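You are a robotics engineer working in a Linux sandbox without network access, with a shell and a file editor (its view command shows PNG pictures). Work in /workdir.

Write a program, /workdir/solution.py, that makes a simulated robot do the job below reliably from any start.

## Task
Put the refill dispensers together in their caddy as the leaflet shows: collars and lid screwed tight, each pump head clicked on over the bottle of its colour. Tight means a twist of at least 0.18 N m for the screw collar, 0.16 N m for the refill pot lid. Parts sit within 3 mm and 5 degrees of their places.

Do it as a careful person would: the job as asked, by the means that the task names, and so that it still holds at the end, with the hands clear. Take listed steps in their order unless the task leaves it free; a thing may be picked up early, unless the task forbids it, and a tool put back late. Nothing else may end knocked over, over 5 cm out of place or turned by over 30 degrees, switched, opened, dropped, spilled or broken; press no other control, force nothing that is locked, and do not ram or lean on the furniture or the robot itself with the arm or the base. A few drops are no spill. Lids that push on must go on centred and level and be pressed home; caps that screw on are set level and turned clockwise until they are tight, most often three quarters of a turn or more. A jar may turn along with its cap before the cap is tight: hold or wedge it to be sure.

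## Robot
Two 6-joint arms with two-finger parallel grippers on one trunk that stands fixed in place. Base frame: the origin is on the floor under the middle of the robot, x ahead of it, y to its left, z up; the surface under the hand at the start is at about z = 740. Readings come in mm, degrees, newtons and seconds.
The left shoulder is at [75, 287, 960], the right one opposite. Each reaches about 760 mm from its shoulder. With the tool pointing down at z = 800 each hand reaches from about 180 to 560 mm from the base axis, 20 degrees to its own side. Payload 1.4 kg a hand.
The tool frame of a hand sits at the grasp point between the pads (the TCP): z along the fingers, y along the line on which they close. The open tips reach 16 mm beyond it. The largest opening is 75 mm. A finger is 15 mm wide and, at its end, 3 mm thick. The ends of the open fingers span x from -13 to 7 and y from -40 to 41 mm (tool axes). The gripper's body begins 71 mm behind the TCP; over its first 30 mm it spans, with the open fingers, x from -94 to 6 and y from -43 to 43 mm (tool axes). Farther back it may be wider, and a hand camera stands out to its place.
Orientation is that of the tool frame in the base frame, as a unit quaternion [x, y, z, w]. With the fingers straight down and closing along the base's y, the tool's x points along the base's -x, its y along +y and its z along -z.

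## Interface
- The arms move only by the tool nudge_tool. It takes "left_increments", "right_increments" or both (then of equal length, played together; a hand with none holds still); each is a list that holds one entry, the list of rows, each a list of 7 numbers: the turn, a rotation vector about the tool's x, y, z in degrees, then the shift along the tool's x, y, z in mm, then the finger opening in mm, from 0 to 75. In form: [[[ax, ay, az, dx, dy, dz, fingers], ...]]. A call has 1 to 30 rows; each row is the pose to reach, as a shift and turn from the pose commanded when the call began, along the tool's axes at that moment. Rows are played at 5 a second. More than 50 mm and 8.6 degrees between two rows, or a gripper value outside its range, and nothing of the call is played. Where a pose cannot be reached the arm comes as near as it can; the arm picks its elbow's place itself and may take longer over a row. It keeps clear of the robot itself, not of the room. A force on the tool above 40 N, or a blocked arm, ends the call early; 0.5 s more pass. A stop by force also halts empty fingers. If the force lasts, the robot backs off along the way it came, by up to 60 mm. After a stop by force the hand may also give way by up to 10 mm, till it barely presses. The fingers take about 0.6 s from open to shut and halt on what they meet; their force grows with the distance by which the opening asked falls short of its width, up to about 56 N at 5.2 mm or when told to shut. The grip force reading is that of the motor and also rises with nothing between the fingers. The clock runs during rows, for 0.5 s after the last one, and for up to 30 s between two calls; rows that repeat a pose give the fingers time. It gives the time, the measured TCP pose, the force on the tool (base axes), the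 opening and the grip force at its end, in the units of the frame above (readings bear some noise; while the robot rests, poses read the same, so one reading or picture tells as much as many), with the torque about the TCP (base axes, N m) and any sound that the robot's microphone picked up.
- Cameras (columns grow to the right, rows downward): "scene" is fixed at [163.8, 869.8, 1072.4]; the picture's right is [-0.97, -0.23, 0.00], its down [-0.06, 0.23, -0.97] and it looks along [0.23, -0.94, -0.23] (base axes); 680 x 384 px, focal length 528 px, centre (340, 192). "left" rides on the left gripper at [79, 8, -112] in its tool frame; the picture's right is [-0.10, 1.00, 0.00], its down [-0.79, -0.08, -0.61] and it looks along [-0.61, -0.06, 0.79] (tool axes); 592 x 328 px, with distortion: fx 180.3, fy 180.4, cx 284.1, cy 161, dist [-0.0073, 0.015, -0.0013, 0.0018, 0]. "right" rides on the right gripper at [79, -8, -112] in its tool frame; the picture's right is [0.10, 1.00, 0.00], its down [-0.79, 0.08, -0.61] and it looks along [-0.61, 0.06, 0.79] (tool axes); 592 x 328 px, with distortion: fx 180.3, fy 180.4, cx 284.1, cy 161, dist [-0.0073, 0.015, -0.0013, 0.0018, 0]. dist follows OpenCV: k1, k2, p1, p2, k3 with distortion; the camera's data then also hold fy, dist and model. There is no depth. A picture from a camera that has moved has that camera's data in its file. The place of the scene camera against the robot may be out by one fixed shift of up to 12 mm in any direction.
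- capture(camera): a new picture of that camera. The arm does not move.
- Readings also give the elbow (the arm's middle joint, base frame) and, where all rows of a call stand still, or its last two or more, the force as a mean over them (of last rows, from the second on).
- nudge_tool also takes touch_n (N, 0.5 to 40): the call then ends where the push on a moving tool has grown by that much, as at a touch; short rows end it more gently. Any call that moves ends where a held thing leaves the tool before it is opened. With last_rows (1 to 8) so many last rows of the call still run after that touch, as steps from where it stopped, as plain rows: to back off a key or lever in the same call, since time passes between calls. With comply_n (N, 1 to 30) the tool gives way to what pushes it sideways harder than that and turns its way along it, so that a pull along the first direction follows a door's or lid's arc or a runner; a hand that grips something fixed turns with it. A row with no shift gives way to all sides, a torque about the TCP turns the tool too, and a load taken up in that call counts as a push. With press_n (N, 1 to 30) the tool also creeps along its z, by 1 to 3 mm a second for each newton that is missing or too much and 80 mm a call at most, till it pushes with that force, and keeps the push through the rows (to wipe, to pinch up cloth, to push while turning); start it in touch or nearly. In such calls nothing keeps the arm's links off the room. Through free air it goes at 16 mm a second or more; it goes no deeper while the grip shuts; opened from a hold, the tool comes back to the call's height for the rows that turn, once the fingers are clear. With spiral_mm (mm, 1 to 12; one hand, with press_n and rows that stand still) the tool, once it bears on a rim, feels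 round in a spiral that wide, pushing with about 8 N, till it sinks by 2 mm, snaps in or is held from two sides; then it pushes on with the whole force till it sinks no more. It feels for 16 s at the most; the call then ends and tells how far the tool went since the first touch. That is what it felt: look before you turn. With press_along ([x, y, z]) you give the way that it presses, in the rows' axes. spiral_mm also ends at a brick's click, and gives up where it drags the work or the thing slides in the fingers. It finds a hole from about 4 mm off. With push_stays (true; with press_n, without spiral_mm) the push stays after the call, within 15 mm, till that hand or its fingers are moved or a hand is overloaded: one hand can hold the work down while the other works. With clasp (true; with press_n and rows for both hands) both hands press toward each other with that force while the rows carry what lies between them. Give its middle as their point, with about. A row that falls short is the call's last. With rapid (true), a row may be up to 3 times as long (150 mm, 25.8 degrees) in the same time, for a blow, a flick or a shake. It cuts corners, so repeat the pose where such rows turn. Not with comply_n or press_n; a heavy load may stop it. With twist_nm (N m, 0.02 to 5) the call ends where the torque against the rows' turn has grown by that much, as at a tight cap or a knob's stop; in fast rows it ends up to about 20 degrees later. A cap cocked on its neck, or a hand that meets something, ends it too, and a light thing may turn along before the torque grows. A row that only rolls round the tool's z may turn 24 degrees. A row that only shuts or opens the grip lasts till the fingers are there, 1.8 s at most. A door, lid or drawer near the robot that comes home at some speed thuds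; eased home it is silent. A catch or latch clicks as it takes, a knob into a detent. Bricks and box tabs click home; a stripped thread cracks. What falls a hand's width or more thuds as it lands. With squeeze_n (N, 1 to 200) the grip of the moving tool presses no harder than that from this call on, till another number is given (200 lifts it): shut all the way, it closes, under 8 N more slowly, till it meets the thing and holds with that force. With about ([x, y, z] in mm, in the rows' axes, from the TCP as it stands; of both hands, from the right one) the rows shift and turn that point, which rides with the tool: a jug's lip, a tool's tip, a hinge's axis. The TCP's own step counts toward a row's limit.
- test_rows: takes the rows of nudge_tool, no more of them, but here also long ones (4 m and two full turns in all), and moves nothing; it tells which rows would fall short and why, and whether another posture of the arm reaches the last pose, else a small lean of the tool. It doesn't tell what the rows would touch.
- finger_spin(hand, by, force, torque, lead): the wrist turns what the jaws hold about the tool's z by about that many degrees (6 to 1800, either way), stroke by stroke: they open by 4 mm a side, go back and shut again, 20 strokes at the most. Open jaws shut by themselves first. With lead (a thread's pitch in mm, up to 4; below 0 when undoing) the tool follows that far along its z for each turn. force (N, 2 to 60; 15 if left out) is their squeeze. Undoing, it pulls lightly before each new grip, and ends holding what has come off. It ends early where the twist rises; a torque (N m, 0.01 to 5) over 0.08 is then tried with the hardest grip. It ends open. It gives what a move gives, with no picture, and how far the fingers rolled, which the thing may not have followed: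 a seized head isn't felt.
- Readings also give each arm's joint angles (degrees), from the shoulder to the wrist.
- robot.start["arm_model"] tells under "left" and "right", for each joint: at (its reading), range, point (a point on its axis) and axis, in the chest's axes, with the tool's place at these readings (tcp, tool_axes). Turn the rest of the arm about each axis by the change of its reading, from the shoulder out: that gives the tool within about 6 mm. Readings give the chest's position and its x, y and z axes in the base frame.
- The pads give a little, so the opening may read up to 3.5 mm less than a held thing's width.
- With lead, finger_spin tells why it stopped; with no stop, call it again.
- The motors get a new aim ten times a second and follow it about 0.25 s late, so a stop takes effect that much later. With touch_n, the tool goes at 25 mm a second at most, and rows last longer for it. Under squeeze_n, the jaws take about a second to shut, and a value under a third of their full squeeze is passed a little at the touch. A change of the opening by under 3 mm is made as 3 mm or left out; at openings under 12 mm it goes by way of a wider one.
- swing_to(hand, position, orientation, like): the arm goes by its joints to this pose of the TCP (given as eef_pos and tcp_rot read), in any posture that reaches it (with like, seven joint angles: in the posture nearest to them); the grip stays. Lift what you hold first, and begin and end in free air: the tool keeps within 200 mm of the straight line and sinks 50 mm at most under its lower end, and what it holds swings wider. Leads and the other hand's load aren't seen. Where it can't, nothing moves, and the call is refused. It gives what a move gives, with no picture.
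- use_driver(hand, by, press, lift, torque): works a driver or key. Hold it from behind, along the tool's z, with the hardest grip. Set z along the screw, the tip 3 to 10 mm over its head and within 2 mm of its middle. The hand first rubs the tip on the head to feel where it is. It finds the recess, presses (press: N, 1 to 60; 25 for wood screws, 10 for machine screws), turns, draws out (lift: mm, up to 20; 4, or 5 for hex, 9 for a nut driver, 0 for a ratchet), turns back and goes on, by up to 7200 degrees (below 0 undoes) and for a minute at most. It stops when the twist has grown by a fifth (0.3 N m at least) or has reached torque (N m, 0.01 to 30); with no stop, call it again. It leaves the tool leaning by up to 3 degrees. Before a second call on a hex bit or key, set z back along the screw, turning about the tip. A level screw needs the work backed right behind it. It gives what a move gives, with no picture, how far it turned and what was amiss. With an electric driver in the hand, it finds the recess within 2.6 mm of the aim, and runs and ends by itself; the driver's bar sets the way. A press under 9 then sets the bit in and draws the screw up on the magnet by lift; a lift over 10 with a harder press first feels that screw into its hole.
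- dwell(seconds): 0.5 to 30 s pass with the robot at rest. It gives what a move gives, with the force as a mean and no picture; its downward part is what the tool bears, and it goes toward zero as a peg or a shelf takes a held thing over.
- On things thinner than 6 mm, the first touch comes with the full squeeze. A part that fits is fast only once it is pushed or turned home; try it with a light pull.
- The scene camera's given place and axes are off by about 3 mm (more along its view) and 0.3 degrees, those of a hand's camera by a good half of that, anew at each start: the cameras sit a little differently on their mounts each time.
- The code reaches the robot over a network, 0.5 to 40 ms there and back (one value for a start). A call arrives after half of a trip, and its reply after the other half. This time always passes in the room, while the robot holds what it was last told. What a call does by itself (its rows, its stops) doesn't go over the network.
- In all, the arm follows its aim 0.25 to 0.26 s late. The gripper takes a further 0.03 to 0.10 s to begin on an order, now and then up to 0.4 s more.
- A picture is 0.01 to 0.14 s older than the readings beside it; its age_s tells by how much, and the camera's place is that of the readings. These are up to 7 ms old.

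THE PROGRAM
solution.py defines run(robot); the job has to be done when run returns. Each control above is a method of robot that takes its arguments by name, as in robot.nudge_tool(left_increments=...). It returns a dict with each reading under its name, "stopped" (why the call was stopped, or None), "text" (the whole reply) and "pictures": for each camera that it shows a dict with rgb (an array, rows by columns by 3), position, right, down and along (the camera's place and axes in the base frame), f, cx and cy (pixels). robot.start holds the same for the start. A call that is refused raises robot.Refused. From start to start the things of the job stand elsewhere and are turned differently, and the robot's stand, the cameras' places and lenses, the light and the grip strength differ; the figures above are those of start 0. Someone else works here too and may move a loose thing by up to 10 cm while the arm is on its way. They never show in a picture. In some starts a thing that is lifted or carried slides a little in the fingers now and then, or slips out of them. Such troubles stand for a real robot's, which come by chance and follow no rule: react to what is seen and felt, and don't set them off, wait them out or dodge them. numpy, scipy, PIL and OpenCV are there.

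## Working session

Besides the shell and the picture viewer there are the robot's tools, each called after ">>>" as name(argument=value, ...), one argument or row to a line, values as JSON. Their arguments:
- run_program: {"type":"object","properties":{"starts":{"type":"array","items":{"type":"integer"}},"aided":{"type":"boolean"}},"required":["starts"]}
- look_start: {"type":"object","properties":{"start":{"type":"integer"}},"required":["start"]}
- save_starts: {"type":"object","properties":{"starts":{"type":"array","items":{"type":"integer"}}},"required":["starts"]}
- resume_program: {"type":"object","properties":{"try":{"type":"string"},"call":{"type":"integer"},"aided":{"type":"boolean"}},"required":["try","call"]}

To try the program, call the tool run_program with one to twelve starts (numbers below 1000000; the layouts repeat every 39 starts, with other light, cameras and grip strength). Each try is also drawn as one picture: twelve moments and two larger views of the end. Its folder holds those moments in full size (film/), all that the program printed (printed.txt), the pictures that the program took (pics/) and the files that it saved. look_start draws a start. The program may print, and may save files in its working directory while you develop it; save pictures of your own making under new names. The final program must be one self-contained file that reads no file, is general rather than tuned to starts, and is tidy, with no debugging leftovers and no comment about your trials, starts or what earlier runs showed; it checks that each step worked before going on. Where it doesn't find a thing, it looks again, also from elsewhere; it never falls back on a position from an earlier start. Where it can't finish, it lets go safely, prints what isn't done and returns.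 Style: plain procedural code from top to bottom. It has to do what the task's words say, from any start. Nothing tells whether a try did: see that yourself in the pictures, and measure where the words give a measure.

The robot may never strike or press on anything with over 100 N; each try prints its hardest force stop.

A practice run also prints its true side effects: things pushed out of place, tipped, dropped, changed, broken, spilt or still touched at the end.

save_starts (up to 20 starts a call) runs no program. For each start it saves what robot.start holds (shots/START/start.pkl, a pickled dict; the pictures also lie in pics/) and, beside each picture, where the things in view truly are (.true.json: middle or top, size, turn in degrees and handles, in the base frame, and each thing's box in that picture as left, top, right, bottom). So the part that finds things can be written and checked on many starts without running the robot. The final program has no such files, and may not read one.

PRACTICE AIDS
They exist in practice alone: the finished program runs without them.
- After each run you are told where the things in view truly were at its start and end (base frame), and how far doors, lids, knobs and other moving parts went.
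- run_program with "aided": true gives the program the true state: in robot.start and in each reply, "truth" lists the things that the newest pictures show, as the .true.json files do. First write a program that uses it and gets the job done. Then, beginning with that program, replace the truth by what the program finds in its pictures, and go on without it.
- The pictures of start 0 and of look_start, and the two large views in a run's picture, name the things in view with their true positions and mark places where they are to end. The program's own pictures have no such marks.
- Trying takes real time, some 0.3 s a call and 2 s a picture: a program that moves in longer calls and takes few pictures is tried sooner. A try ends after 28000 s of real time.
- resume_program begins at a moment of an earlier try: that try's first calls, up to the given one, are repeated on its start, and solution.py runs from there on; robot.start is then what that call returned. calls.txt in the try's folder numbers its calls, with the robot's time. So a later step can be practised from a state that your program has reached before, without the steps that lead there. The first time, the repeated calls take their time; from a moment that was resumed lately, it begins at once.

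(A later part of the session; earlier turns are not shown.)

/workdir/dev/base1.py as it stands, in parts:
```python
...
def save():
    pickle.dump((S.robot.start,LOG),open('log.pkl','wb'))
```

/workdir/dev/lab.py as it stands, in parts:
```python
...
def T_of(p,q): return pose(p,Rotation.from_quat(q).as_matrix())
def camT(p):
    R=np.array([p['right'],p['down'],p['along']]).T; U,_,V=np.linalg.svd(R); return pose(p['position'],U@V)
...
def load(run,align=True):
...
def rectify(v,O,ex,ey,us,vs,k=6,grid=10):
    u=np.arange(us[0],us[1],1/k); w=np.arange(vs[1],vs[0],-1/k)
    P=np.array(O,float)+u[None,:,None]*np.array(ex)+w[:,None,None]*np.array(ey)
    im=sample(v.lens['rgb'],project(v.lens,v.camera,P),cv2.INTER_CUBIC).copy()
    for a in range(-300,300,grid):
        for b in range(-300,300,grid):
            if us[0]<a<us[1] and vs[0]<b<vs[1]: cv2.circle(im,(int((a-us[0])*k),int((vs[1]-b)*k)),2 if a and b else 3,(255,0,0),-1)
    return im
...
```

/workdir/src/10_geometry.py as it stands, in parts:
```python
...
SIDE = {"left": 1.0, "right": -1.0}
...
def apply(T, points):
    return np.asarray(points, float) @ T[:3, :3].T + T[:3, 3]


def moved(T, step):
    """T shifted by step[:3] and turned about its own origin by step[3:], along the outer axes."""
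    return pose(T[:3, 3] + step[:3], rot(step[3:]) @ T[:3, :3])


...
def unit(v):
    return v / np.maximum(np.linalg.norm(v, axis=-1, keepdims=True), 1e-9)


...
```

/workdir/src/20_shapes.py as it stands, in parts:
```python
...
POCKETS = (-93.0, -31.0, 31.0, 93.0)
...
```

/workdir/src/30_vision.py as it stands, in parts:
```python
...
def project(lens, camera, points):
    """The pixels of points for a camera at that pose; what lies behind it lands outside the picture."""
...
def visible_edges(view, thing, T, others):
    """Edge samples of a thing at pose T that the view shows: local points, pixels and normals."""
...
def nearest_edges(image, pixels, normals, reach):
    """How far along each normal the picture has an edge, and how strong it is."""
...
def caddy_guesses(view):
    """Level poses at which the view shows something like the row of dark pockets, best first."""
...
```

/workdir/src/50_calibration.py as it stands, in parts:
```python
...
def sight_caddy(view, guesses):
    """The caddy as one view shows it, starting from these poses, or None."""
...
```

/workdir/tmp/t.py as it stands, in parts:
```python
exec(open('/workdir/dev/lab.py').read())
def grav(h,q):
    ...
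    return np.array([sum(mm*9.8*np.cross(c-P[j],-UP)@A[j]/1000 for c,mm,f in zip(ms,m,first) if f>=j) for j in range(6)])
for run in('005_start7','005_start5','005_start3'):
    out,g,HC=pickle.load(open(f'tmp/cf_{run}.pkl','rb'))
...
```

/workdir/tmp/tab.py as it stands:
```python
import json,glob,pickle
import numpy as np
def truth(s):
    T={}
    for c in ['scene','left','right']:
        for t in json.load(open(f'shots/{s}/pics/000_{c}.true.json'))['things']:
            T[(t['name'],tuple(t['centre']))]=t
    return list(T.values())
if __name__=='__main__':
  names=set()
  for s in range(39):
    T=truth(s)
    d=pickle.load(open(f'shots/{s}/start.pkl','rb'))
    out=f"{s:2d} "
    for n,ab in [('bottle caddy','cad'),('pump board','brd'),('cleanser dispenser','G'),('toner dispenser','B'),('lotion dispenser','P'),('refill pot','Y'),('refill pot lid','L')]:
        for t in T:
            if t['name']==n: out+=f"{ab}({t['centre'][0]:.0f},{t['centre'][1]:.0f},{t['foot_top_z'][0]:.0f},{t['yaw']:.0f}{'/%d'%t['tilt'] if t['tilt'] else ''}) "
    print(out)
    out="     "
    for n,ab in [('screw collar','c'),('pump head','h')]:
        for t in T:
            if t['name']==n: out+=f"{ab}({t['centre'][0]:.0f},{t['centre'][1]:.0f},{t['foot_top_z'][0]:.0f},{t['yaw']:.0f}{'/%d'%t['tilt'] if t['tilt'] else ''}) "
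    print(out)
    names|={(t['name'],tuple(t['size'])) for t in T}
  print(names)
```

```bash
cd /workdir && cat dev/build.py dev/dbg.py dev/cal.py dev/x1.py dev/lab.py dev/sh.py dev/x_survey.py
```

```text
"""build.py [extra files...] : solution.py = src/*.py + extras"""
import glob,sys
out=''.join(open(f).read().rstrip('\n')+'\n\n\n' for f in sorted(glob.glob('/workdir/src/*.py'))+sys.argv[1:]).rstrip('\n')+'\n'
compile(out,'solution.py','exec'); open('/workdir/solution.py','w').write(out); print(len(out.split('\n')),'lines')
import pickle, time
LOG=[]; TRUTH={}
class Spy:
    def __init__(s,robot): s.r=robot; s.start=robot.start; s.Refused=robot.Refused; s.note(robot.start)
    def note(s,r):
        for t in r.get('truth',[]) or []:
            k=t['name']
            if k in('pump insert','screw collar','pump head'):
                TRUTH[k]=[u for u in TRUTH.get(k,[]) if np.linalg.norm(np.subtract(u['centre'],t['centre']))>15]+[t]
            else: TRUTH[k]=[t]
    def __getattr__(s,name):
        def f(**k):
            r=getattr(s.r,name)(**k); s.note(r)
            LOG.append(dict(call=name,args=k,**{a:b for a,b in r.items()},q={h:S.q[h]+S.slack[h] for h in S.q},opening=dict(S.opening),n=len(LOG)+1)); return r
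        return f
def dump(**k):
    pickle.dump(dict(start=S.robot.start,log=LOG,errors=getattr(S,'errors',None),truth=TRUTH,**k),open('log.pkl','wb'))
def truth_pose(t):
    return pose([t['centre'][0],t['centre'][1],t['foot_top_z'][0]],rot_z(t['yaw']))
np.set_printoptions(precision=2, suppress=True, linewidth=200)
CAL={
5:([0.133, 0.045, -4.2, 0.016, -0.918, 0.004, -0.699, -0.309, 1.11, -0.023, -0.098, -0.0, 1.332, 1.121, -0.853, 1.124, -0.088, -2.979, 1.257, -0.372, 0.662, 0.029, 0.038, 0.029, 0.69, 0.311, -2.16, -0.357, -0.055, -0.0, -1.277, 1.596, -1.566, 4.986, 0.02, -3.905, -3.216, 1.749, 5.43, 0.002, -0.27, -0.085, -20.737, -12.62, 2.649],[[0.99993, -0.01189, 0.0, 6.09914], [0.01189, 0.99993, 0.0, 3.32701], [0.0, 0.0, 1.0, 0.0], [0.0, 0.0, 0.0, 1.0]]),
1:([0.024, 0.047, 0.228, -0.041, -1.056, 0.007, -0.282, 1.534, 0.251, -0.01, -0.162, -0.0, 0.27, 1.55, -0.444, -0.01, -1.849, 0.323, 1.211, -0.472, 1.026, -0.038, -0.014, 0.026, 0.284, -1.529, -0.194, -0.057, 0.015, -0.0, -0.783, 0.998, 0.023, 2.094, 0.412, -0.941, -0.45, 1.196, 1.065, -0.113, -0.065, -0.059, -3.763, -12.937, -0.483],[[0.99992, -0.01267, 0.0, 3.05725], [0.01267, 0.99992, 0.0, 1.29381], [0.0, 0.0, 1.0, 0.0], [0.0, 0.0, 0.0, 1.0]]),
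23:([-0.081, -0.075, 2.619, -0.198, -1.143, -0.008, 0.522, -1.691, -1.11, -0.083, -0.241, 0.0, -0.47, 1.778, -0.009, 0.571, 2.511, -0.331, -1.537, 0.319, 2.768, 0.103, -0.03, -0.019, -0.514, 1.681, 1.765, 0.35, 0.096, 0.0, 1.476, 1.6, -0.128, -2.526, 1.463, -3.869, 0.093, -0.566, 0.153, -0.005, -0.053, 0.017, 12.733, 20.924, 0.623],[[0.99963, 0.02706, 0.0, -4.15173], [-0.02706, 0.99963, 0.0, 4.9085], [0.0, 0.0, 1.0, 0.0], [0.0, 0.0, 0.0, 1.0]]),
}
def use_cal(n):
    set_errors(np.array(CAL[n][0])); S.errors=np.array(CAL[n][0])
    for h in SIDE: S.stand[h]=np.array(CAL[n][1])@S.stand[h]
def say(tag,h):
    r=S.reading; T=tool(h); print(tag,len(LOG),'tcp',T[:3,3],'lag',difference(T,aim(h)),'F',r[h+'_wrist_force'],'M',r[h+'_ft_torque'],'w',r[h+'_width'],r[h+'_gripper_force'],r['stopped'] or '',[x for x in r['text'].split('\n') if not x.startswith(('time','left','right','chest'))])
def tr(n,near=None):
    L=TRUTH[n]
    return L[0] if near is None else min(L,key=lambda t:np.linalg.norm(np.subtract(t['centre'][:2],near[:2])))
def show(n,near=None):
    t=tr(n,near); print('   ',{k:v for k,v in t.items() if k not in('box','size')})
def best_grip(h,p,yaws,pitches,rolls=(0,),room=3,up=40):
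    for pi in pitches:
        c=[(min(joint_room(joints_at(h,pose(p+UP*u,tool_axes(y,pi,ro)))) for u in(0,up)),-abs(wrap(y-bearing(p-shoulder(h)))),y,ro) for y in yaws for ro in rolls]
        c=[a for a in c if a[0]>room]
        if c: a=max(c,key=lambda a:a[1]); return a[2],pi,a[3]
def travel(h,T,z=None):
    swing(h,T)
def resync(h):
    reply=S.robot.swing_to(hand=h,position=S.reading[h+'_eef_pos'],orientation=S.reading[h+'_tcp_rot']); S.aim[h]=joints_for(h,read_pose(S.reading,h)); take(reply)
def Thing(kind,T,halo=1.5,**k): return SimpleNamespace(kind=kind,T=T,halo=halo,**k)
def both(h,th,held,cad,others,spread=(1.5,1.5,1.5,1,1,1),reaches=(4,3,2,2)):
    v=look(h); T=tool(h); th.T=T@held
    f=fit_edges(th,th.T,[v],spread,reaches); th.T=f.T
    g=fit_edges(cad,cad.T,[v],[3,3,1,.2,.2,1],(4,3,2,2),others=[th]+others); cad.T=g.T
    if abs(difference(f.T,T@held)).max()>1 or f.match<.7: print('   see',len(LOG),'held',f.count,round(f.match,2),difference(f.T,T@held),'caddy',g.count,round(g.match,2),g.T[:3,3],round(bearing(g.T[:,0]),1))
    return inverse(T)@f.T
def wiggle(h,T,point,force,r0,r1,turns,n=28):
    rows=[]
    for k in range(n):
        s=k/(n-1); d=(r0+(r1-r0)*s)*heading(360*turns*s); q=joints_at(h,moved(T,np.r_[d,0,0,0]))
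        rows.append(q+S.load[h]+torques(h,q,-UP*force,point)/STIFFNESS)
    q=joints_at(h,T); q=q+S.load[h]+torques(h,q,-UP*force,point)/STIFFNESS
    play(h,rows+[q,q])
def run(robot):
    begin(Spy(robot)); use_cal(5); h='left'; S.opening[h]=0
    try:
        resync(h); set_fingers(h,0,squeeze_n=200); th=Thing('bottle',pose([458,284,841.3]))
        th.T=fit_edges(th,th.T,[look(h)],[3,3,3,2,2,2],(5,4,3,2,2)).T; held=inverse(tool(h))@th.T
        cad=Thing('caddy',pose([333,63,740],rot_z(-49))); first=True
        S.load[h]=torques(h,S.q[h],UP*.8,np.zeros(3))/STIFFNESS
        for mode in 'ws':
          for dx,dy,a in ((0,0,0),(2,0,0),(-5,0,0),(0,-2,0),(1,2,0),(-5,-2.5,0),(0,0,3)):
            P=lambda z: cad.T@pose([-93+dx,dy,30+z],rot_z(a))@inverse(held)
            if first: swing(h,P(60)); first=False; go(h,P(25)); held=both(h,th,held,cad,[])
            creep(h,P(5)); held=both(h,th,held,cad,[]); e=settle(h,P(2),.6,held[:3,3])
            foot=lambda: difference(inverse(cad.T@pose([-93,0,30]))@tool(h)@held,np.eye(4))
            print('---',mode,dx,dy,a,'foot',foot())
            creep(h,P(0),2,-UP*2.5,held[:3,3]); print('   a',foot())
            if mode=='w':
                for r0,r1 in ((2,6),(5,9)):
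                    if foot()[2]<-2: break
                    wiggle(h,P(.5),held[:3,3],3,r0,r1,3.5); print('   w',foot())
            elif foot()[2]>-2:
                r=take(robot.nudge_tool(left_increments=[[[0,0,0,0,0,0,0]]*3],press_n=6,spiral_mm=6,press_along=(-tool(h)[2,:3]).tolist())); say('spiral',h); print('   s',foot(),r['time']); S.aim[h]=S.q[h]
            creep(h,raised(tool(h),14-foot()[2]))
            if mode=='s': go(h,raised(aim(h),20)); resync(h)
    finally: dump()
import glob, pickle, sys, time, os, json
for f in sorted(glob.glob('/workdir/src/*.py')): exec(compile(open(f).read(),f,'exec'))
sys.path.insert(0,'/workdir/dev')
from view import *
np.set_printoptions(precision=2, suppress=True, linewidth=200)
def T_of(p,q): return pose(p,Rotation.from_quat(q).as_matrix())
def camT(p):
    R=np.array([p['right'],p['down'],p['along']]).T; U,_,V=np.linalg.svd(R); return pose(p['position'],U@V)
def overlay(view,items,k=3,crop=None,others=()):
    im=cv2.resize(view.lens['rgb'],None,fx=k,fy=k,interpolation=cv2.INTER_CUBIC)
    cs,_=cv2.findContours(cv2.resize(view.free,None,fx=k,fy=k,interpolation=cv2.INTER_NEAREST),cv2.RETR_LIST,cv2.CHAIN_APPROX_NONE); cv2.drawContours(im,cs,-1,(0,0,255),1)
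    allp=[]
    for th,T in items:
        P,uv,n=visible_edges(view,th,T,[o for o in others if o is not th])
        if not len(P): continue
        d,s=nearest_edges(view.image,uv,n,2); allp.append(uv)
        for a,e,q in zip(uv,d,s): cv2.circle(im,tuple(np.round((a+.5)*k-.5).astype(int)),1 if k<5 else 2,(0,255,0) if abs(e)<.6 and q>10 else (255,0,0),-1)
    if crop and allp:
        uv=np.vstack(allp); lo=np.maximum(uv.min(0)-crop,0)*k; hi=(uv.max(0)+crop)*k; im=im[int(lo[1]):int(hi[1]),int(lo[0]):int(hi[0])]
    return np.ascontiguousarray(im[::-1,::-1])
def truths(st,L):
    TR={}
    for l in [st]+L:
        for t in l.get('truth',[]): TR[t['name'],tuple(t['centre'])]=t
    return list(TR.values())
def load(run,align=True):
    D=pickle.load(open(f'/workdir/runs/{run}/log.pkl','rb'))
    S.zero={};S.stand={};S.mount={}; set_errors(D['errors']); V=[]; w=dict(left=75,right=75)
    for l in D['log']:
        if l['call']=='capture':
            h=l['args']['camera']
            if h=='scene': continue
            v=make_view(h,l['pictures'][h],l['q'][h],w[h]); v.n=l['n']; v.truth=l.get('truth'); V.append(v)
        elif 'left_width' in l: w={h:l[h+'_width'] for h in SIDE}
    if align and D['truth']:
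        t=D['truth']['bottle caddy'][0]; T=pose([*t['centre'][:2],740],rot_z(t['yaw']))
        fs=[s for s in (sight_caddy(v,[T]) for v in V[:22:3]) if s and np.linalg.norm(s.T[:3,3]-T[:3,3])<25]
        d=np.median([difference(s.T,T) for s in fs],0); d[2:5]=0; A=T@inverse(moved(T,d)); D['align']=A
        for h in SIDE: S.stand[h]=A@S.stand[h]
        for v in V: v.camera=camera_pose(v)
    return D,V
def mosaic(V,z=740,step=1.5):
    xs,ys=np.arange(100,800,step),np.arange(-650,650,step); acc=0;W=0
    for v in V:
        im,ok=top_view(v,z,xs,ys); g=np.stack(np.broadcast_arrays(xs[:,None],ys[None,:],float(z)),-1)-v.camera[:3,3]
        w=ok*(abs(g[...,2])/np.linalg.norm(g,axis=2))**12; acc=acc+im*w[...,None]; W=W+w
    im=(acc/(W[...,None]+1e-12)).astype(np.uint8)[::-1,::-1].copy()
    for x in range(100,800,100): cv2.line(im,(0,int((xs[-1]-x)/step)),(len(ys),int((xs[-1]-x)/step)),(0,255,255),1)
    for y in range(-600,650,100): cv2.line(im,(int((ys[-1]-y)/step),0),(int((ys[-1]-y)/step),len(xs)),(0,255,255) if y else (255,0,0),1)
    return im
def load2(run,n):
    ns={}; exec(open('/workdir/dev/cal.py').read().split('def use_cal')[0],ns)
    D=pickle.load(open(f'/workdir/runs/{run}/log.pkl','rb'))
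    S.zero={};S.stand={};S.mount={}; set_errors(np.array(ns['CAL'][n][0])); V={}; w={h:D['start'][h+'_width'] for h in SIDE}
    for h in SIDE: S.stand[h]=np.array(ns['CAL'][n][1])@S.stand[h]
    for l in D['log']:
        if l['call']=='capture':
            h=l['args']['camera']
            if h=='scene': continue
            v=make_view(h,l['pictures'][h],l['q'][h],w[h]); v.n=l['n']; v.truth=l.get('truth'); v.w=w[h]; V[v.n]=v
        elif 'left_width' in l: w={h:l[h+'_width'] for h in SIDE}
    return D,V
def rectify(v,O,ex,ey,us,vs,k=6,grid=10):
    u=np.arange(us[0],us[1],1/k); w=np.arange(vs[1],vs[0],-1/k)
    P=np.array(O,float)+u[None,:,None]*np.array(ex)+w[:,None,None]*np.array(ey)
    im=sample(v.lens['rgb'],project(v.lens,v.camera,P),cv2.INTER_CUBIC).copy()
    for a in range(-300,300,grid):
        for b in range(-300,300,grid):
            if us[0]<a<us[1] and vs[0]<b<vs[1]: cv2.circle(im,(int((a-us[0])*k),int((vs[1]-b)*k)),2 if a and b else 3,(255,0,0),-1)
    return im
def facing(v,p,us,vs,k=6,grid=10):
    d=unit((np.array(p,float)-v.camera[:3,3])*[1,1,0]); return rectify(v,p,np.cross(d,UP),UP,us,vs,k,grid)
def zoom(v,p,half=40,k=5):
    u=project(v.lens,v.camera,np.array([p],float))[0]; im=cv2.getRectSubPix(v.lens['rgb'],(2*half,2*half),tuple(map(float,np.round(u)+.5)))
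    return cv2.resize(im[::-1,::-1],None,fx=k,fy=k,interpolation=cv2.INTER_CUBIC)
def scatter(xs,ys,lim,title,size=300):
    im=np.full((size,size,3),255,np.uint8); f=lambda v,l:int(size/2+v/l*size/2)
    for g in np.arange(-5,5,.5): cv2.line(im,(f(g,lim[0]),0),(f(g,lim[0]),size),(220,)*3 if g else (0,0,0)); cv2.line(im,(0,f(g,lim[1])),(size,f(g,lim[1])),(220,)*3 if g else (0,0,0))
    for (x,y),c in zip(zip(xs,ys),[(255,0,0),(0,0,255),(0,160,0),(0,0,0)]):
        for a,b in zip(x,y): cv2.circle(im,(f(a,lim[0]),f(-b,lim[1])),2,c,-1)
    cv2.putText(im,title,(4,14),0,.45,(0,0,0)); return im
"""sh.py run [first [last]] [cols] [crop]: contact sheet of a run's hand pictures"""
import sys,glob; sys.path.insert(0,'/workdir/dev')
from view import *
run=sys.argv[1]; a=int(sys.argv[2]) if len(sys.argv)>2 else 1; b=int(sys.argv[3]) if len(sys.argv)>3 else 9999
cols=int(sys.argv[4]) if len(sys.argv)>4 else 3; crop=eval(sys.argv[5]) if len(sys.argv)>5 else (158,70,458,328); k=float(sys.argv[6]) if len(sys.argv)>6 else 1.6
import pickle
L=pickle.load(open(f'/workdir/runs/{run}/log.pkl','rb'))['log']
it=[(l['pictures'][l['args']['camera']]['rgb'],crop,True,l['n']) for l in L if l['call']=='capture' and a<=l['n']<=b]
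sheet(it,'/workdir/tmp/a.png',cols,(int((crop[2]-crop[0])*k),int((crop[3]-crop[1])*k)),.8); print([i[3] for i in it])
def run(robot):
    begin(Spy(robot)); t0=time.process_time()
    try:
        views=[]
        park('right'); 
        for h in SIDE:
            views+=survey(h); park(h)
        ss=[sight_caddy(v,[g for _,g in caddy_guesses(v)[:3]]) for v in views]; ss=[s for s in ss if s]
        ss.sort(key=lambda s:-s.match*min(s.count,150))
        print([(s.view.hand[0],s.count,round(s.match,2)) for s in ss])
        for h in SIDE:
            T,m=calibrate(ss)
            v,s=study_caddy(h,T); views+=v; ss+=s; park(h); print(h,len(v),[(a.count,round(a.match,2)) for a in s])
        T,m=calibrate(ss); print(m)
        print(T[:3,3],bearing(T[:,0]),TRUTH['bottle caddy'][0]['centre'],TRUTH['bottle caddy'][0]['yaw'],time.process_time()-t0)
    finally: dump()
```

View /workdir/start0/pics/000_scene.png

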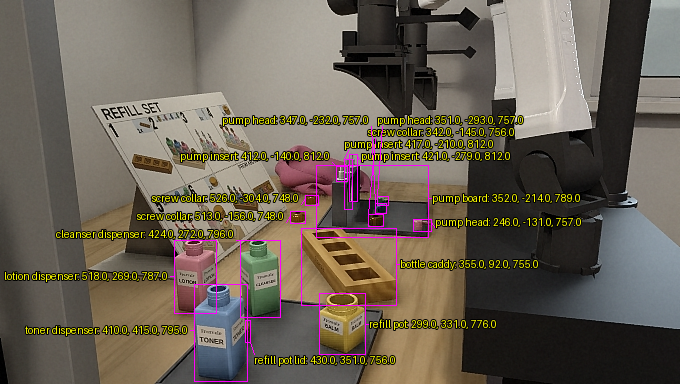

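```bash
cd /workdir && python3 tmp/tab.py | head -50; ls runs/013_start5 runs/013_start5/film; cat shots/5/pics/*scene.true.json | head -c 3000; cat runs/008_start5/calls.txt | tail -30
```

```text
 0 cad(355,92,740,122) brd(352,-214,740,-86) G(424,272,748,-136/2) B(410,415,748,-90) P(518,269,740,-94) Y(299,331,748,-112) L(430,351,748,-168) 
     c(342,-145,748,-86) c(526,-304,740,-88) c(513,-156,740,-93) h(351,-293,748,-136) h(347,-232,748,159) h(246,-131,748,-86) 
 1 cad(431,27,740,-43) G(597,172,740,-46) B(503,345,748,-12) P(627,336,740,25) Y(511,270,748,66) L(431,300,748,-47) 
     c(470,-167,748,-64) c(620,-348,740,56) c(608,-213,740,-77) h(444,-244,748,-36) h(380,-299,748,-101) h(409,-153,748,-100) 
 2 cad(420,30,740,-161) G(444,173,748,-123) B(452,295,748,29) P(570,224,740,-70) Y(370,290,748,-90) L(376,216,748,-73) 
     c(410,-235,748,-90) c(413,-281,748,-10) c(572,-331,740,-74) h(358,-253,748,95) h(433,-386,748,-110) h(308,-422,740,-143) 
 3 cad(406,44,740,10) G(505,281,748,166/2) B(437,420,748,-109) P(478,357,748,-80) Y(383,381,748,-80) L(412,321,748,-107) 
     c(410,-135,748,-90) c(567,-296,740,175) c(397,-297,748,79) h(531,-217,740,-94) h(338,-210,748,-162) h(303,-91,740,82) 
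 4 cad(429,3,740,-148) brd(415,-255,740,-90) G(460,235,748,-90) B(460,365,748,-90) P(561,307,740,66) Y(370,340,748,-90) L(539,170,740,52) 
     c(342,-197,748,33) c(434,-275,748,146) c(574,-233,740,-174) h(346,-255,748,-90) h(323,-387,740,17) 
 5 cad(443,62,740,-95) G(460,285,748,-90) B(460,415,748,-90) P(571,306,740,39) Y(389,383,748,100) L(541,226,740,-99) 
     c(410,-135,748,-90) c(435,-201,748,-96) c(423,-284,748,42) h(375,-203,748,147) h(347,-275,748,-90) h(303,-174,740,61) 
 6 cad(471,-49,740,-161) brd(463,-296,740,-89) G(616,164,740,87) B(488,334,748,-94) P(522,215,748,-144) Y(420,290,748,-90) L(431,220,748,-41) 
     c(417,-217,748,-28) c(385,-379,748,0) c(457,-345,748,32) h(438,-296,748,-61) h(619,-314,740,57) h(366,-285,748,-138) 
 7 cad(371,-110,740,-171) G(410,135,748,-90) B(429,283,748,-95) P(521,236,740,141) Y(320,240,748,-90) L(310,143,748,163) 
     c(308,-249,748,-2) c(516,-405,740,-37) c(519,-329,740,-53) h(293,-388,748,-53) h(509,-465,740,126) h(265,-255,748,-166) 
 8 cad(440,-71,740,-81) brd(362,-358,740,-91) G(507,227,740,-50) B(378,278,748,6) P(524,155,740,-118) Y(345,213,748,-118) L(324,129,748,56) 
     c(334,-279,748,-31) c(362,-394,748,76) h(294,-357,748,-91) h(382,-332,748,-115) h(274,-268,748,42) 
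 9 cad(361,-5,740,-5) brd(362,-254,740,-95) G(369,214,748,65) B(367,353,748,-178) P(290,241,748,-79) Y(504,175,740,159) L(495,311,740,94) 
     c(327,-187,748,5) c(523,-325,740,-6) c(351,-324,748,-95) h(304,-277,748,-96) h(380,-270,748,74) h(272,-203,748,-58) 
10 cad(464,-113,740,14) brd(465,-355,740,-90) G(508,120,748,-94) B(510,265,748,-90) P(614,145,740,1) Y(420,240,748,-90) L(420,160,748,-90) 
     c(460,-285,748,-90) c(460,-355,748,-90) c(619,-371,740,129) h(381,-356,748,-145) h(463,-406,748,23) h(375,-283,748,172) 
11 cad(396,42,740,-155) brd(415,-205,740,-90) G(537,223,740,-15) B(460,415,748,-90) P(564,366,740,-177) Y(370,390,748,-90) L(438,304,748,111) 
     c(410,-135,748,-90) c(410,-205,748,-90) c(352,-299,748,137) h(561,-301,740,-1) h(342,-219,748,-70) h(294,-211,740,-173) 
12 cad(414,81,740,76) brd(365,-205,740,-90) G(522,359,740,134) B(410,415,748,-90) P(422,323,748,127) Y(307,337,748,176) L(343,277,748,79) 
     c(360,-135,748,-90) c(359,-299,748,30) c(300,-171,748,37) h(516,-291,740,-68) h(336,-239,748,-172) h(306,-122,748,-81) 
13 cad(421,-12,740,52) G(560,244,740,-139) B(460,315,748,-90) P(372,184,748,-144) Y(345,290,748,-114/1) L(445,169,748,-46) 
     c(377,-225,748,-1) c(577,-348,740,-79) c(412,-285,748,7) h(343,-353,748,43) h(563,-278,740,120) h(329,-239,748,175) 
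14 cad(420,107,740,138) G(549,410,740,-66) B(460,465,748,-90) P(557,304,740,89) Y(369,407,748,128) L(367,325,748,79) 
     c(346,-93,748,129) c(570,-124,740,-89) c(410,-176,748,6) h(436,-125,748,-78) h(347,-225,748,-90) h(376,-275,740,-175) 
15 cad(401,36,740,-16) brd(415,-255,740,-90) G(355,243,748,-102) B(460,365,748,-90) P(572,338,740,-150) Y(341,325,748,-92) L(401,320,748,-92) 
     c(429,-174,748,-36) c(339,-347,748,79) c(428,-248,748,75) h(398,-333,748,146) h(561,-354,740,144/180) h(377,-187,748,24) 
16 cad(432,40,740,149) brd(415,-205,740,-90) G(441,281,748,95) B(460,415,748,-90) P(361,323,748,161) Y(370,390,748,-90) L(563,299,740,-74) 
     c(410,-135,748,-90) c(435,-185,748,1) c(420,-259,748,-121) h(554,-194,740,-11) h(336,-260,748,-112) h(267,-195,734,-103/90) 
17 cad(445,-93,740,-93) brd(465,-355,740,-90) G(510,135,748,-90) B(510,265,748,-90) P(501,189,748,5) Y(618,143,740,-145) L(410,168,748,54) 
     c(590,-486,740,2) c(610,-376,740,-154) c(460,-425,748,-90) h(450,-371,748,116) h(392,-410,748,-152) h(382,-323,748,178) 
18 cad(458,9,740,-26) G(474,212,748,41) B(527,295,748,35/2) P(595,287,740,-129) Y(594,161,740,-125) L(388,254,748,79) 
     c(477,-189,748,31) c(619,-308,740,45) c(447,-344,748,13) h(395,-299,748,-105) h(377,-346,748,-104) h(518,-423,740,150) 
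19 cad(447,84,740,-3) G(510,285,748,-90) B(510,415,748,-90) P(510,350,748,-90) Y(450,294,748,-80) L(621,357,740,-82) 
     c(449,-143,748,-87) c(448,-242,748,-57) c(604,-246,740,-162) h(396,-242,748,-4) h(422,-312,748,47) h(490,-79,740,-100) 
20 cad(359,68,740,-24) brd(365,-255,740,-90) G(409,249,748,-89) B(357,377,748,-131) P(520,339,740,140) Y(491,214,740,163) L(341,303,748,176) 
     c(360,-185,748,-90) c(378,-243,748,60) c(524,-249,740,-7) h(297,-255,748,-90) h(334,-326,748,-152) h(297,-185,748,-90) 
21 cad(350,92,740,165) brd(355,-214,740,-86) G(339,269,748,-93) B(385,427,748,70) P(493,309,740,-110) Y(320,390,748,-90) L(323,333,748,-173) 
     c(344,-144,748,-86) c(352,-195,748,-2) c(506,-302,740,-150) h(308,-315,748,15) h(374,-273,748,-40) h(281,-84,740,33) 
22 cad(396,5,740,-35) brd(415,-305,740,-90) G(477,191,748,-90) B(460,315,748,-90) P(460,250,748,-90) Y(563,273,740,13) L(372,182,748,119) 
     c(410,-235,748,-90) c(569,-266,740,167) c(421,-348,748,176) h(335,-279,748,176) h(347,-375,748,-90) h(391,-179,740,-91) 
23 cad(476,42,740,23) brd(465,-205,740,-90) G(501,290,748,23) B(512,429,748,-90) P(576,220,740,-137) Y(408,349,748,118) L(589,388,740,49) 
     c(484,-139,748,-49) c(460,-205,748,-90) c(467,-300,748,-127) h(396,-205,748,-90) h(628,-289,740,82) h(396,-135,748,-90) 
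24 cad(411,-67,740,124) G(436,154,748,-6) B(445,283,748,100) P(554,215,740,97) Y(370,240,748,-90) L(363,117,748,155) 
     c(423,-273,748,171) c(352,-371,748,10) c(420,-434,748,-179) h(560,-364,740,-15) h(346,-425,748,-90) h(476,-226,740,120) 
runs/013_start5:
calls.txt
film
film.png
log.pkl
pics
printed.txt
solution.py

runs/013_start5/film:
00_53s.png
01_66s.png
02_86s.png
03_103s.png
04_128s.png
05_145s.png
06_172s.png
07_196s.png
08_258s.png
09_305s.png
10_386s.png
11_419s.png
{"time_s": 0.0, "things": [{"name": "bottle caddy", "centre": [443.0, 62.0, 755.0], "size": [256.0, 76.0, 30.0], "yaw": -95.0, "tilt": 0, "foot_top_z": [740.0, 770.0], "box": [269, 167, 395, 209]}, {"name": "cleanser dispenser", "centre": [460.0, 285.0, 795.0], "size": [40.0, 40.0, 94.0], "yaw": -90.0, "tilt": 0, "foot_top_z": [748.0, 842.0], "box": [208, 164, 235, 196]}, {"name": "pump insert", "centre": [480.0, -135.0, 812.0], "size": [22.0, 22.0, 109.0], "yaw": -90.0, "tilt": 0, "foot_top_z": [758.0, 867.0], "box": [424, 143, 437, 167]}, {"name": "toner dispenser", "centre": [460.0, 415.0, 795.0], "size": [40.0, 40.0, 94.0], "yaw": -90.0, "tilt": 0, "foot_top_z": [748.0, 842.0], "box": [141, 167, 173, 199]}, {"name": "pump insert", "centre": [480.0, -205.0, 812.0], "size": [22.0, 22.0, 109.0], "yaw": -90.0, "tilt": 0, "foot_top_z": [758.0, 867.0], "box": [457, 141, 472, 166]}, {"name": "lotion dispenser", "centre": [571.0, 306.0, 787.0], "size": [40.0, 40.0, 94.0], "yaw": 39.0, "tilt": 0, "foot_top_z": [740.0, 834.0], "box": [197, 114, 230, 152]}, {"name": "pump insert", "centre": [480.0, -275.0, 812.0], "size": [22.0, 22.0, 109.0], "yaw": -90.0, "tilt": 0, "foot_top_z": [758.0, 867.0], "box": [490, 140, 507, 164]}, {"name": "refill pot", "centre": [389.0, 383.0, 776.0], "size": [40.0, 40.0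, 56.0], "yaw": 100.0, "tilt": 0, "foot_top_z": [748.0, 804.0], "box": [160, 205, 188, 232]}, {"name": "screw collar", "centre": [410.0, -135.0, 756.0], "size": [31.0, 29.0, 17.0], "yaw": -90.0, "tilt": 0, "foot_top_z": [748.0, 765.0], "box": [420, 190, 437, 206]}, {"name": "pump head", "centre": [375.0, -203.0, 757.0], "size": [18.0, 35.0, 18.0], "yaw": 147.0, "tilt": 0, "foot_top_z": [748.0, 766.0], "box": [456, 207, 472, 220]}, {"name": "screw collar", "centre": [435.0, -201.0, 756.0], "size": [31.0, 29.0, 17.0], "yaw": -96.0, "tilt": 0, "foot_top_z": [748.0, 765.0], "box": [450, 177, 467, 193]}, {"name": "pump head", "centre": [347.0, -275.0, 757.0], "size": [18.0, 35.0, 18.0], "yaw": -90.0, "tilt": 0, "foot_top_z": [748.0, 766.0], "box": [494, 214, 505, 232]}, {"name": "screw collar", "centre": [423.0, -284.0, 756.0], "size": [31.0, 29.0, 17.0], "yaw": 42.0, "tilt": 0, "foot_top_z": [748.0, 765.0], "box": [490, 180, 507, 197]}, {"name": "pump head", "centre": [303.0, -174.0, 749.0], "size": [18.0, 35.0, 18.0], "yaw": 61.0, "tilt": 0, "foot_top_z": [740.0, 758.0], "box": [446, 240, 458, 257]}, {"name": "refill pot lid", "centre": [541.0, 226.0, 748.0], "size": [44.0, 44.0, 16.0], "yaw": -99.0, "tilt": 0, "foot_top_z": [740.0, 756.0], "box": [244, 140, 265, 161]}, {"name": "bottle board", "centre": [415.0, 350.0, 745.0], "size": [220.0, 200.0, 11.0], "yaw": -90.0, "tilt": 0, "foot_top_z": [740.0, 751.0], "box": [136, 162, 248, 260]}]}14 21.4 s nudge_tool
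15 22.5 s nudge_tool
16 23.6 s nudge_tool
17 24.7 s nudge_tool
18 24.7 s capture
19 26.4 s nudge_tool
20 27.9 s nudge_tool
21 28.0 s capture
22 31.1 s nudge_tool
23 31.1 s capture
24 32.6 s nudge_tool
25 33.7 s nudge_tool
26 35.7 s nudge_tool
27 35.7 s capture
28 39.0 s nudge_tool
29 40.3 s nudge_tool
30 41.5 s nudge_tool
31 42.6 s nudge_tool
32 43.8 s nudge_tool
33 44.9 s nudge_tool
34 46.0 s nudge_tool
35 47.1 s nudge_tool
36 47.1 s capture
37 49.8 s nudge_tool
38 50.9 s nudge_tool
39 51.0 s capture
40 53.1 s nudge_tool
41 53.1 s capture
42 55.0 s nudge_tool
43 55.0 s captureException ignored on flushing sys.stdout:
BrokenPipeError: [Errno 32] Broken pipe
```

View /workdir/runs/013_start5/film.png

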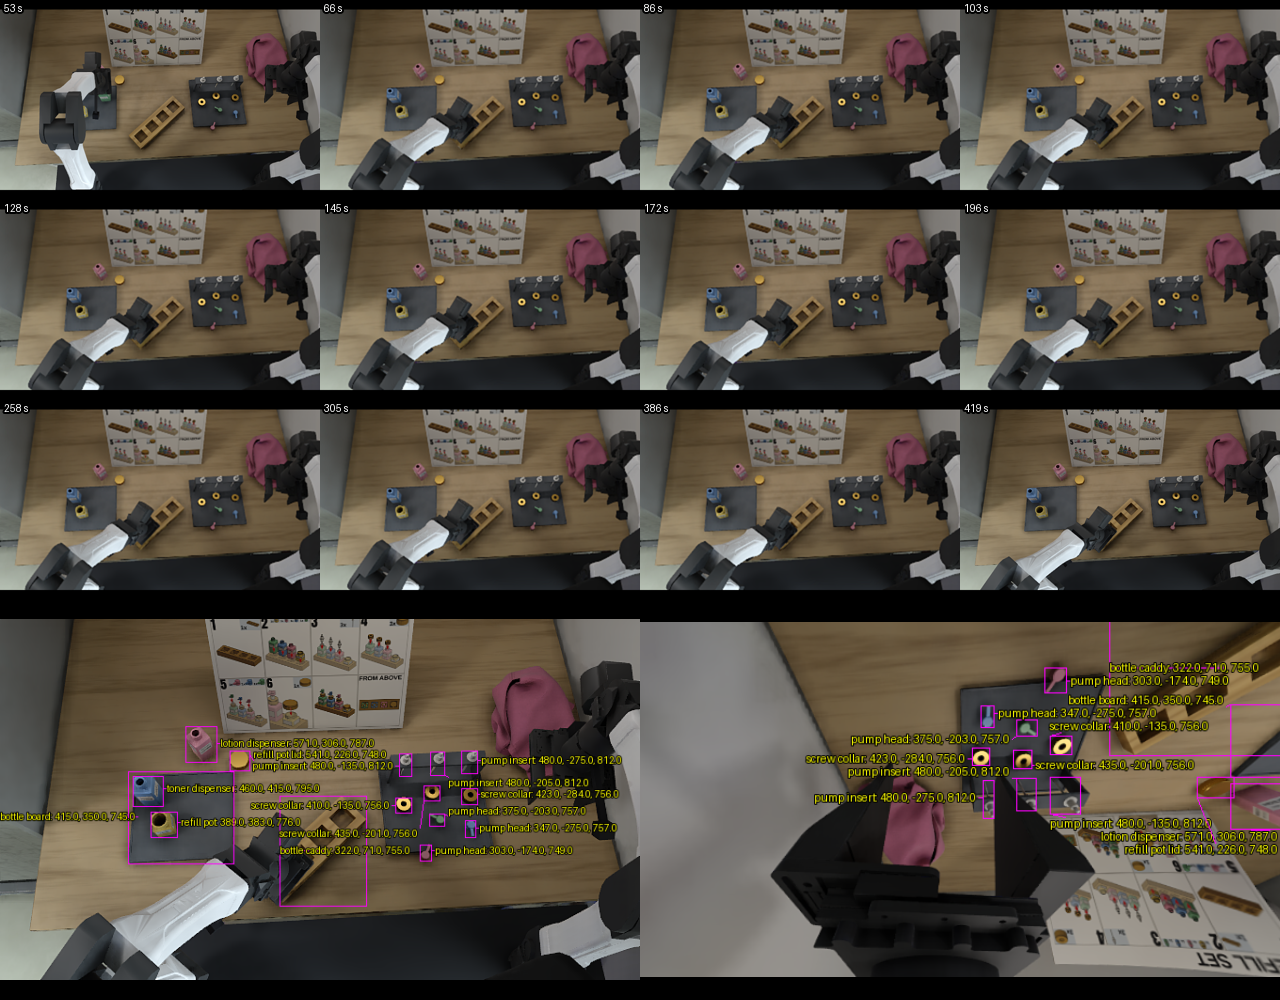

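```bash
cd /workdir && python3 dev/sh.py 010_start5 1 999 5 "(120,20,480,328)" 1.0; cat dev/view.py; cat runs/008_start5/solution.py | sed -n '/^def run/,$p'
```

```text
[4, 7, 10, 13, 16, 19, 22, 25, 28, 31, 34, 37, 40, 45, 50, 55, 60, 66, 71, 76, 81, 86, 91, 94, 97, 100, 103]
from PIL import Image, ImageDraw
def sheet(items,out,cols=3,size=(600,600),gamma=0.75):
    M=Image.new('RGB',(size[0]*cols,size[1]*((len(items)+cols-1)//cols)))
    for i,it in enumerate(items):
        im=Image.open(it[0]).convert('RGB') if isinstance(it[0],str) else Image.fromarray(it[0])
        if len(it)>2 and it[2]: im=im.rotate(180)
        if it[1]: im=im.crop(it[1])
        k=min(size[0]/im.width,size[1]/im.height); im=im.resize((int(im.width*k),int(im.height*k)),Image.BICUBIC)
        im=im.point(lambda v:int(255*(v/255)**gamma))
        if len(it)>3: ImageDraw.Draw(im).text((4,4),str(it[3]),fill=(255,255,0))
        M.paste(im,(size[0]*(i%cols),size[1]*(i//cols)))
    M.save(out)
def run(robot):
    begin(Spy(robot)); use_cal(5)
    try:
        park('right'); h='left'
        C=pose([443,62,740],rot_z(-95))
        G=C@pose([0,0,16],tool_axes(90,15))@pose([0,0,0]); G[:3,3]+=C[:3,:3]@[0,-4,0]
        swing(h,raised(G,110),36); go(h,raised(G,35)); print(settle(h,raised(G,35))); look(h)
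        go(h,G,pace=10); print(settle(h,G,1)); say('down',h); look(h)
        set_fingers(h,0,squeeze_n=40); say('shut',h)
        held=inverse(tool(h))@C
        shift(h,UP*15,pace=8); say('lift',h); look(h); show('bottle caddy')
        D=pose([335,62,740],rot_z(-50))
        print(go(h,raised(D,15)@inverse(held),pace=15)); say('over',h); look(h); show('bottle caddy')
        go(h,raised(D,-3)@inverse(held),pace=8); say('set',h)
        set_fingers(h,34); shift(h,UP*90); look(h); show('bottle caddy')
        # green bottle
        B=pose([460,285,748],rot_z(-90)); G=pose([457,285,748+66],tool_axes(0,20))
        swing(h,raised(G,110),62); go(h,raised(G,60)); print(settle(h,raised(G,60))); look(h)
        go(h,G,pace=10); print(settle(h,G,1)); look(h); set_fingers(h,0,squeeze_n=25); say('shut',h); look(h); show('cleanser dispenser')
        shift(h,UP*100); say('lift',h); look(h); show('cleanser dispenser')
    finally: dump()
```

```bash
cd /workdir && export OMP_NUM_THREADS=1 OPENBLAS_NUM_THREADS=1 && cat > tmp/f.py <<'EOF'
exec(open('/workdir/dev/lab.py').read())
cad=SimpleNamespace(kind='caddy')
for run in ('007_start5','007_start1','007_start23','005_start5','005_start3','005_start7'):
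    D=pickle.load(open(f'/workdir/runs/{run}/log.pkl','rb'))
    if run.startswith('005'):
        print(type(D), list(D)[:8] if isinstance(D,dict) else list(D[3])); continue
    D,V=load(run,False)
    for h in SIDE:
        H=np.zeros((4,4)); g=np.zeros(4); n=0
        for v in V:
            if v.hand!=h: continue
            s=sight_caddy(v,[x for _,x in caddy_guesses(v)[:3]])
            if not s: continue
            P,uv,nr=visible_edges(v,cad,s.T,()); off,st=nearest_edges(v.image,uv,nr,2)
            A=100*((project(v.lens,v.camera,np.array([apply(moved(s.T,.01*e),P) for e in np.eye(6)]))-uv)*nr).sum(2).T
            c=np.array([v.lens['cx'],v.lens['cy']])-.5
            # pocket growth
            inner=np.abs(P[:,1])<25; inner&=np.abs(P[:,0])<120
            cx=np.array(POCKETS)[np.abs(P[:,0,None]-POCKETS).argmin(1)]; d=P[:,:2]-np.c_[cx,0*cx]; out=np.sign(d)*(np.abs(d)>20.5)*inner[:,None]
            grow=100*((project(v.lens,v.camera,apply(s.T,P+.01*np.c_[out,0*cx]))-uv)*nr).sum(1)
            B=np.c_[((uv-c)*nr).sum(1)/100,nr,grow]
            w=np.clip(st/22,0,1)**2/(1+(off/.4)**2)/.25**2
            AA=A.T@(A*w[:,None]); AB=A.T@(B*w[:,None])
            H+=B.T@(B*w[:,None])-AB.T@np.linalg.solve(AA,AB); g+=B.T@(w*off)-AB.T@np.linalg.solve(AA,A.T@(w*off)); n+=1
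        print(run,h,n,'f %.1f'%v.lens['f'],'df%,dcx,dcy,grow',np.linalg.solve(H,g),'+-',np.sqrt(np.diag(np.linalg.inv(H))),'mount',D['errors'][6:42].reshape(2,3,6)[list(SIDE).index(h),2])
EOF
python3 tmp/f.py; python3 - <<'EOF'
import pickle,numpy as np
for n in range(0,39,4):
    s=pickle.load(open(f'/workdir/shots/{n}/start.pkl','rb'))
    print(n,[(round(p['f'],1),round(p.get('fy',0),1),round(p['cx'],1),round(p['cy'],1),p['rgb'].shape[:2]) for k,p in s['pictures'].items() if k!='scene'], np.round(s['pictures']['left']['dist'],4))
EOF
```

```text
007_start5 left 11 f 180.3 df%,dcx,dcy,grow [0.26 0.38 0.52 0.17] +- [0.35 0.38 0.88 0.02] mount [ 1.26 -0.37  0.66  0.03  0.04  0.03]
007_start5 right 10 f 180.3 df%,dcx,dcy,grow [-0.29  0.37 -0.57  0.02] +- [0.41 0.41 1.06 0.02] mount [-3.22  1.75  5.43  0.   -0.27 -0.08]
007_start1 left 10 f 180.3 df%,dcx,dcy,grow [-0.97  0.14 -1.09  0.18] +- [0.31 0.3  0.75 0.02] mount [ 1.21 -0.47  1.03 -0.04 -0.01  0.03]
007_start1 right 10 f 180.3 df%,dcx,dcy,grow [ 0.19  0.15  0.53 -0.24] +- [0.37 0.43 1.13 0.02] mount [-0.45  1.2   1.06 -0.11 -0.07 -0.06]
007_start23 left 11 f 180.3 df%,dcx,dcy,grow [-0.42 -0.3  -0.22 -0.23] +- [0.4  0.46 0.96 0.02] mount [-1.54  0.32  2.77  0.1  -0.03 -0.02]
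007_start23 right 10 f 180.3 df%,dcx,dcy,grow [-0.92  0.3  -0.97  0.13] +- [0.32 0.31 0.85 0.02] mount [ 0.09 -0.57  0.15 -0.01 -0.05  0.02]
0 [(180.3, 180.4, 284.1, 161.0, (328, 592)), (180.3, 180.4, 284.1, 161.0, (328, 592))] [-0.0073  0.015  -0.0013  0.0018  0.    ]
4 [(180.3, 180.4, 284.1, 161.0, (328, 592)), (180.3, 180.4, 284.1, 161.0, (328, 592))] [-0.0073  0.015  -0.0013  0.0018  0.    ]
8 [(180.3, 180.4, 284.1, 161.0, (328, 592)), (180.3, 180.4, 284.1, 161.0, (328, 592))] [-0.0073  0.015  -0.0013  0.0018  0.    ]
12 [(180.3, 180.4, 284.1, 161.0, (328, 592)), (180.3, 180.4, 284.1, 161.0, (328, 592))] [-0.0073  0.015  -0.0013  0.0018  0.    ]
16 [(180.3, 180.4, 284.1, 161.0, (328, 592)), (180.3, 180.4, 284.1, 161.0, (328, 592))] [-0.0073  0.015  -0.0013  0.0018  0.    ]
20 [(180.3, 180.4, 284.1, 161.0, (328, 592)), (180.3, 180.4, 284.1, 161.0, (328, 592))] [-0.0073  0.015  -0.0013  0.0018  0.    ]
24 [(180.3, 180.4, 284.1, 161.0, (328, 592)), (180.3, 180.4, 284.1, 161.0, (328, 592))] [-0.0073  0.015  -0.0013  0.0018  0.    ]
28 [(180.3, 180.4, 284.1, 161.0, (328, 592)), (180.3, 180.4, 284.1, 161.0, (328, 592))] [-0.0073  0.015  -0.0013  0.0018  0.    ]
32 [(180.3, 180.4, 284.1, 161.0, (328, 592)), (180.3, 180.4, 284.1, 161.0, (328, 592))] [-0.0073  0.015  -0.0013  0.0018  0.    ]
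36 [(180.3, 180.4, 284.1, 161.0, (328, 592)), (180.3, 180.4, 284.1, 161.0, (328, 592))] [-0.0073  0.015  -0.0013  0.0018  0.    ]Traceback (most recent call last):
  File "/workdir/tmp/f.py", line 6, in <module>
    print(type(D), list(D)[:8] if isinstance(D,dict) else list(D[3])); continue
                                                               ~^^^
IndexError: tuple index out of range
```

```bash
cd /workdir && export OMP_NUM_THREADS=1 OPENBLAS_NUM_THREADS=1 && cat > tmp/g.py <<'EOF'
exec(open('/workdir/dev/lab.py').read())
best=[]
for n in range(39):
    s=pickle.load(open(f'/workdir/shots/{n}/start.pkl','rb')); p=s['pictures']['scene']
    T=T_of(s['left_eef_pos'],s['left_tcp_rot']); L=dict(p,fy=p['f'],dist=[0,0,0,0]); C=camT(p)
    uv=project(L,C,apply(T,[[0,0,0],[100,0,-200],[-100,0,-200]])); d=np.linalg.norm(T[:3,3]-C[:3,3])
    best.append((uv[:,1].min(),n,d,s['left_eef_pos']))
best.sort(reverse=True); ims=[]
for _,n,d,e in best[:3]:
    print(n,d,e)
    s=pickle.load(open(f'/workdir/shots/{n}/start.pkl','rb')); p=s['pictures']['scene']
    T=T_of(s['left_eef_pos'],s['left_tcp_rot']); v=SimpleNamespace(lens=dict(p,fy=p['f'],dist=[0,0,0,0]),camera=camT(p))
    im=rectify(v,T[:3,3],T[:3,0],-T[:3,2],(-130,130),(-30,260),2,20); ims.append((255*(im/255)**.55).astype(np.uint8))
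Image.fromarray(np.hstack(ims)).save('/workdir/tmp/a.png')
EOF
python3 tmp/g.py
```

```text
19 884.9908361107476 [270.4, 449.9, 971.8]
30 888.6954371436818 [293.5, 414.8, 971.6]
11 809.4589489282332 [278.8, 432.4, 997.3]
```

View /workdir/tmp/a.png

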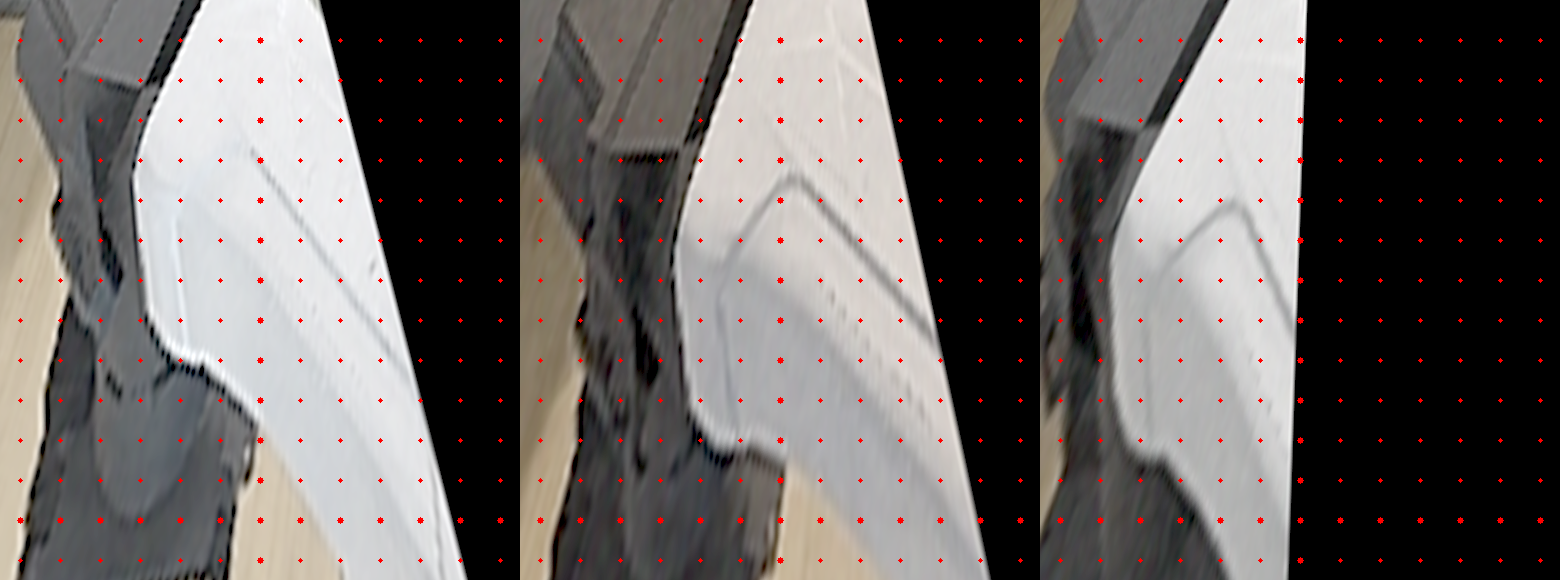

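```bash
cd /workdir && export OMP_NUM_THREADS=1 OPENBLAS_NUM_THREADS=1 && cat > tmp/g.py <<'EOF'
exec(open('/workdir/dev/lab.py').read())
best=[]
for n in range(39):
  s=pickle.load(open(f'/workdir/shots/{n}/start.pkl','rb')); p=s['pictures']['scene']
  for h in SIDE:
    T=T_of(s[h+'_eef_pos'],s[h+'_tcp_rot']); L=dict(p,fy=p['f'],dist=[0,0,0,0]); C=camT(p)
    uv=project(L,C,apply(T,[[0,0,0],[100,0,-150],[-100,0,-150]])); d=T[:3,3]-C[:3,3]
    if uv.min()>0 and uv[:,0].max()<680 and uv[:,1].max()<384: best.append((abs(unit(d)[1]),n,h,np.linalg.norm(d)))
best.sort(reverse=True); ims=[]
for a,n,h,d in best[:3]:
    print(a,n,h,d)
    s=pickle.load(open(f'/workdir/shots/{n}/start.pkl','rb')); p=s['pictures']['scene']
    T=T_of(s[h+'_eef_pos'],s[h+'_tcp_rot']); v=SimpleNamespace(lens=dict(p,fy=p['f'],dist=[0,0,0,0]),camera=camT(p))
    im=rectify(v,T[:3,3],T[:3,0],-T[:3,2],(-130,130),(-30,260),1.6,20); ims.append((255*(im/255)**.55).astype(np.uint8))
Image.fromarray(np.hstack(ims)).save('/workdir/tmp/a.png')
EOF
python3 tmp/g.py
```

```text
0.9988299237531317 1 right 1371.004179424702
0.995565333082914 13 right 1293.0341758824477
0.9950568349182324 0 right 1350.8776110366177
```

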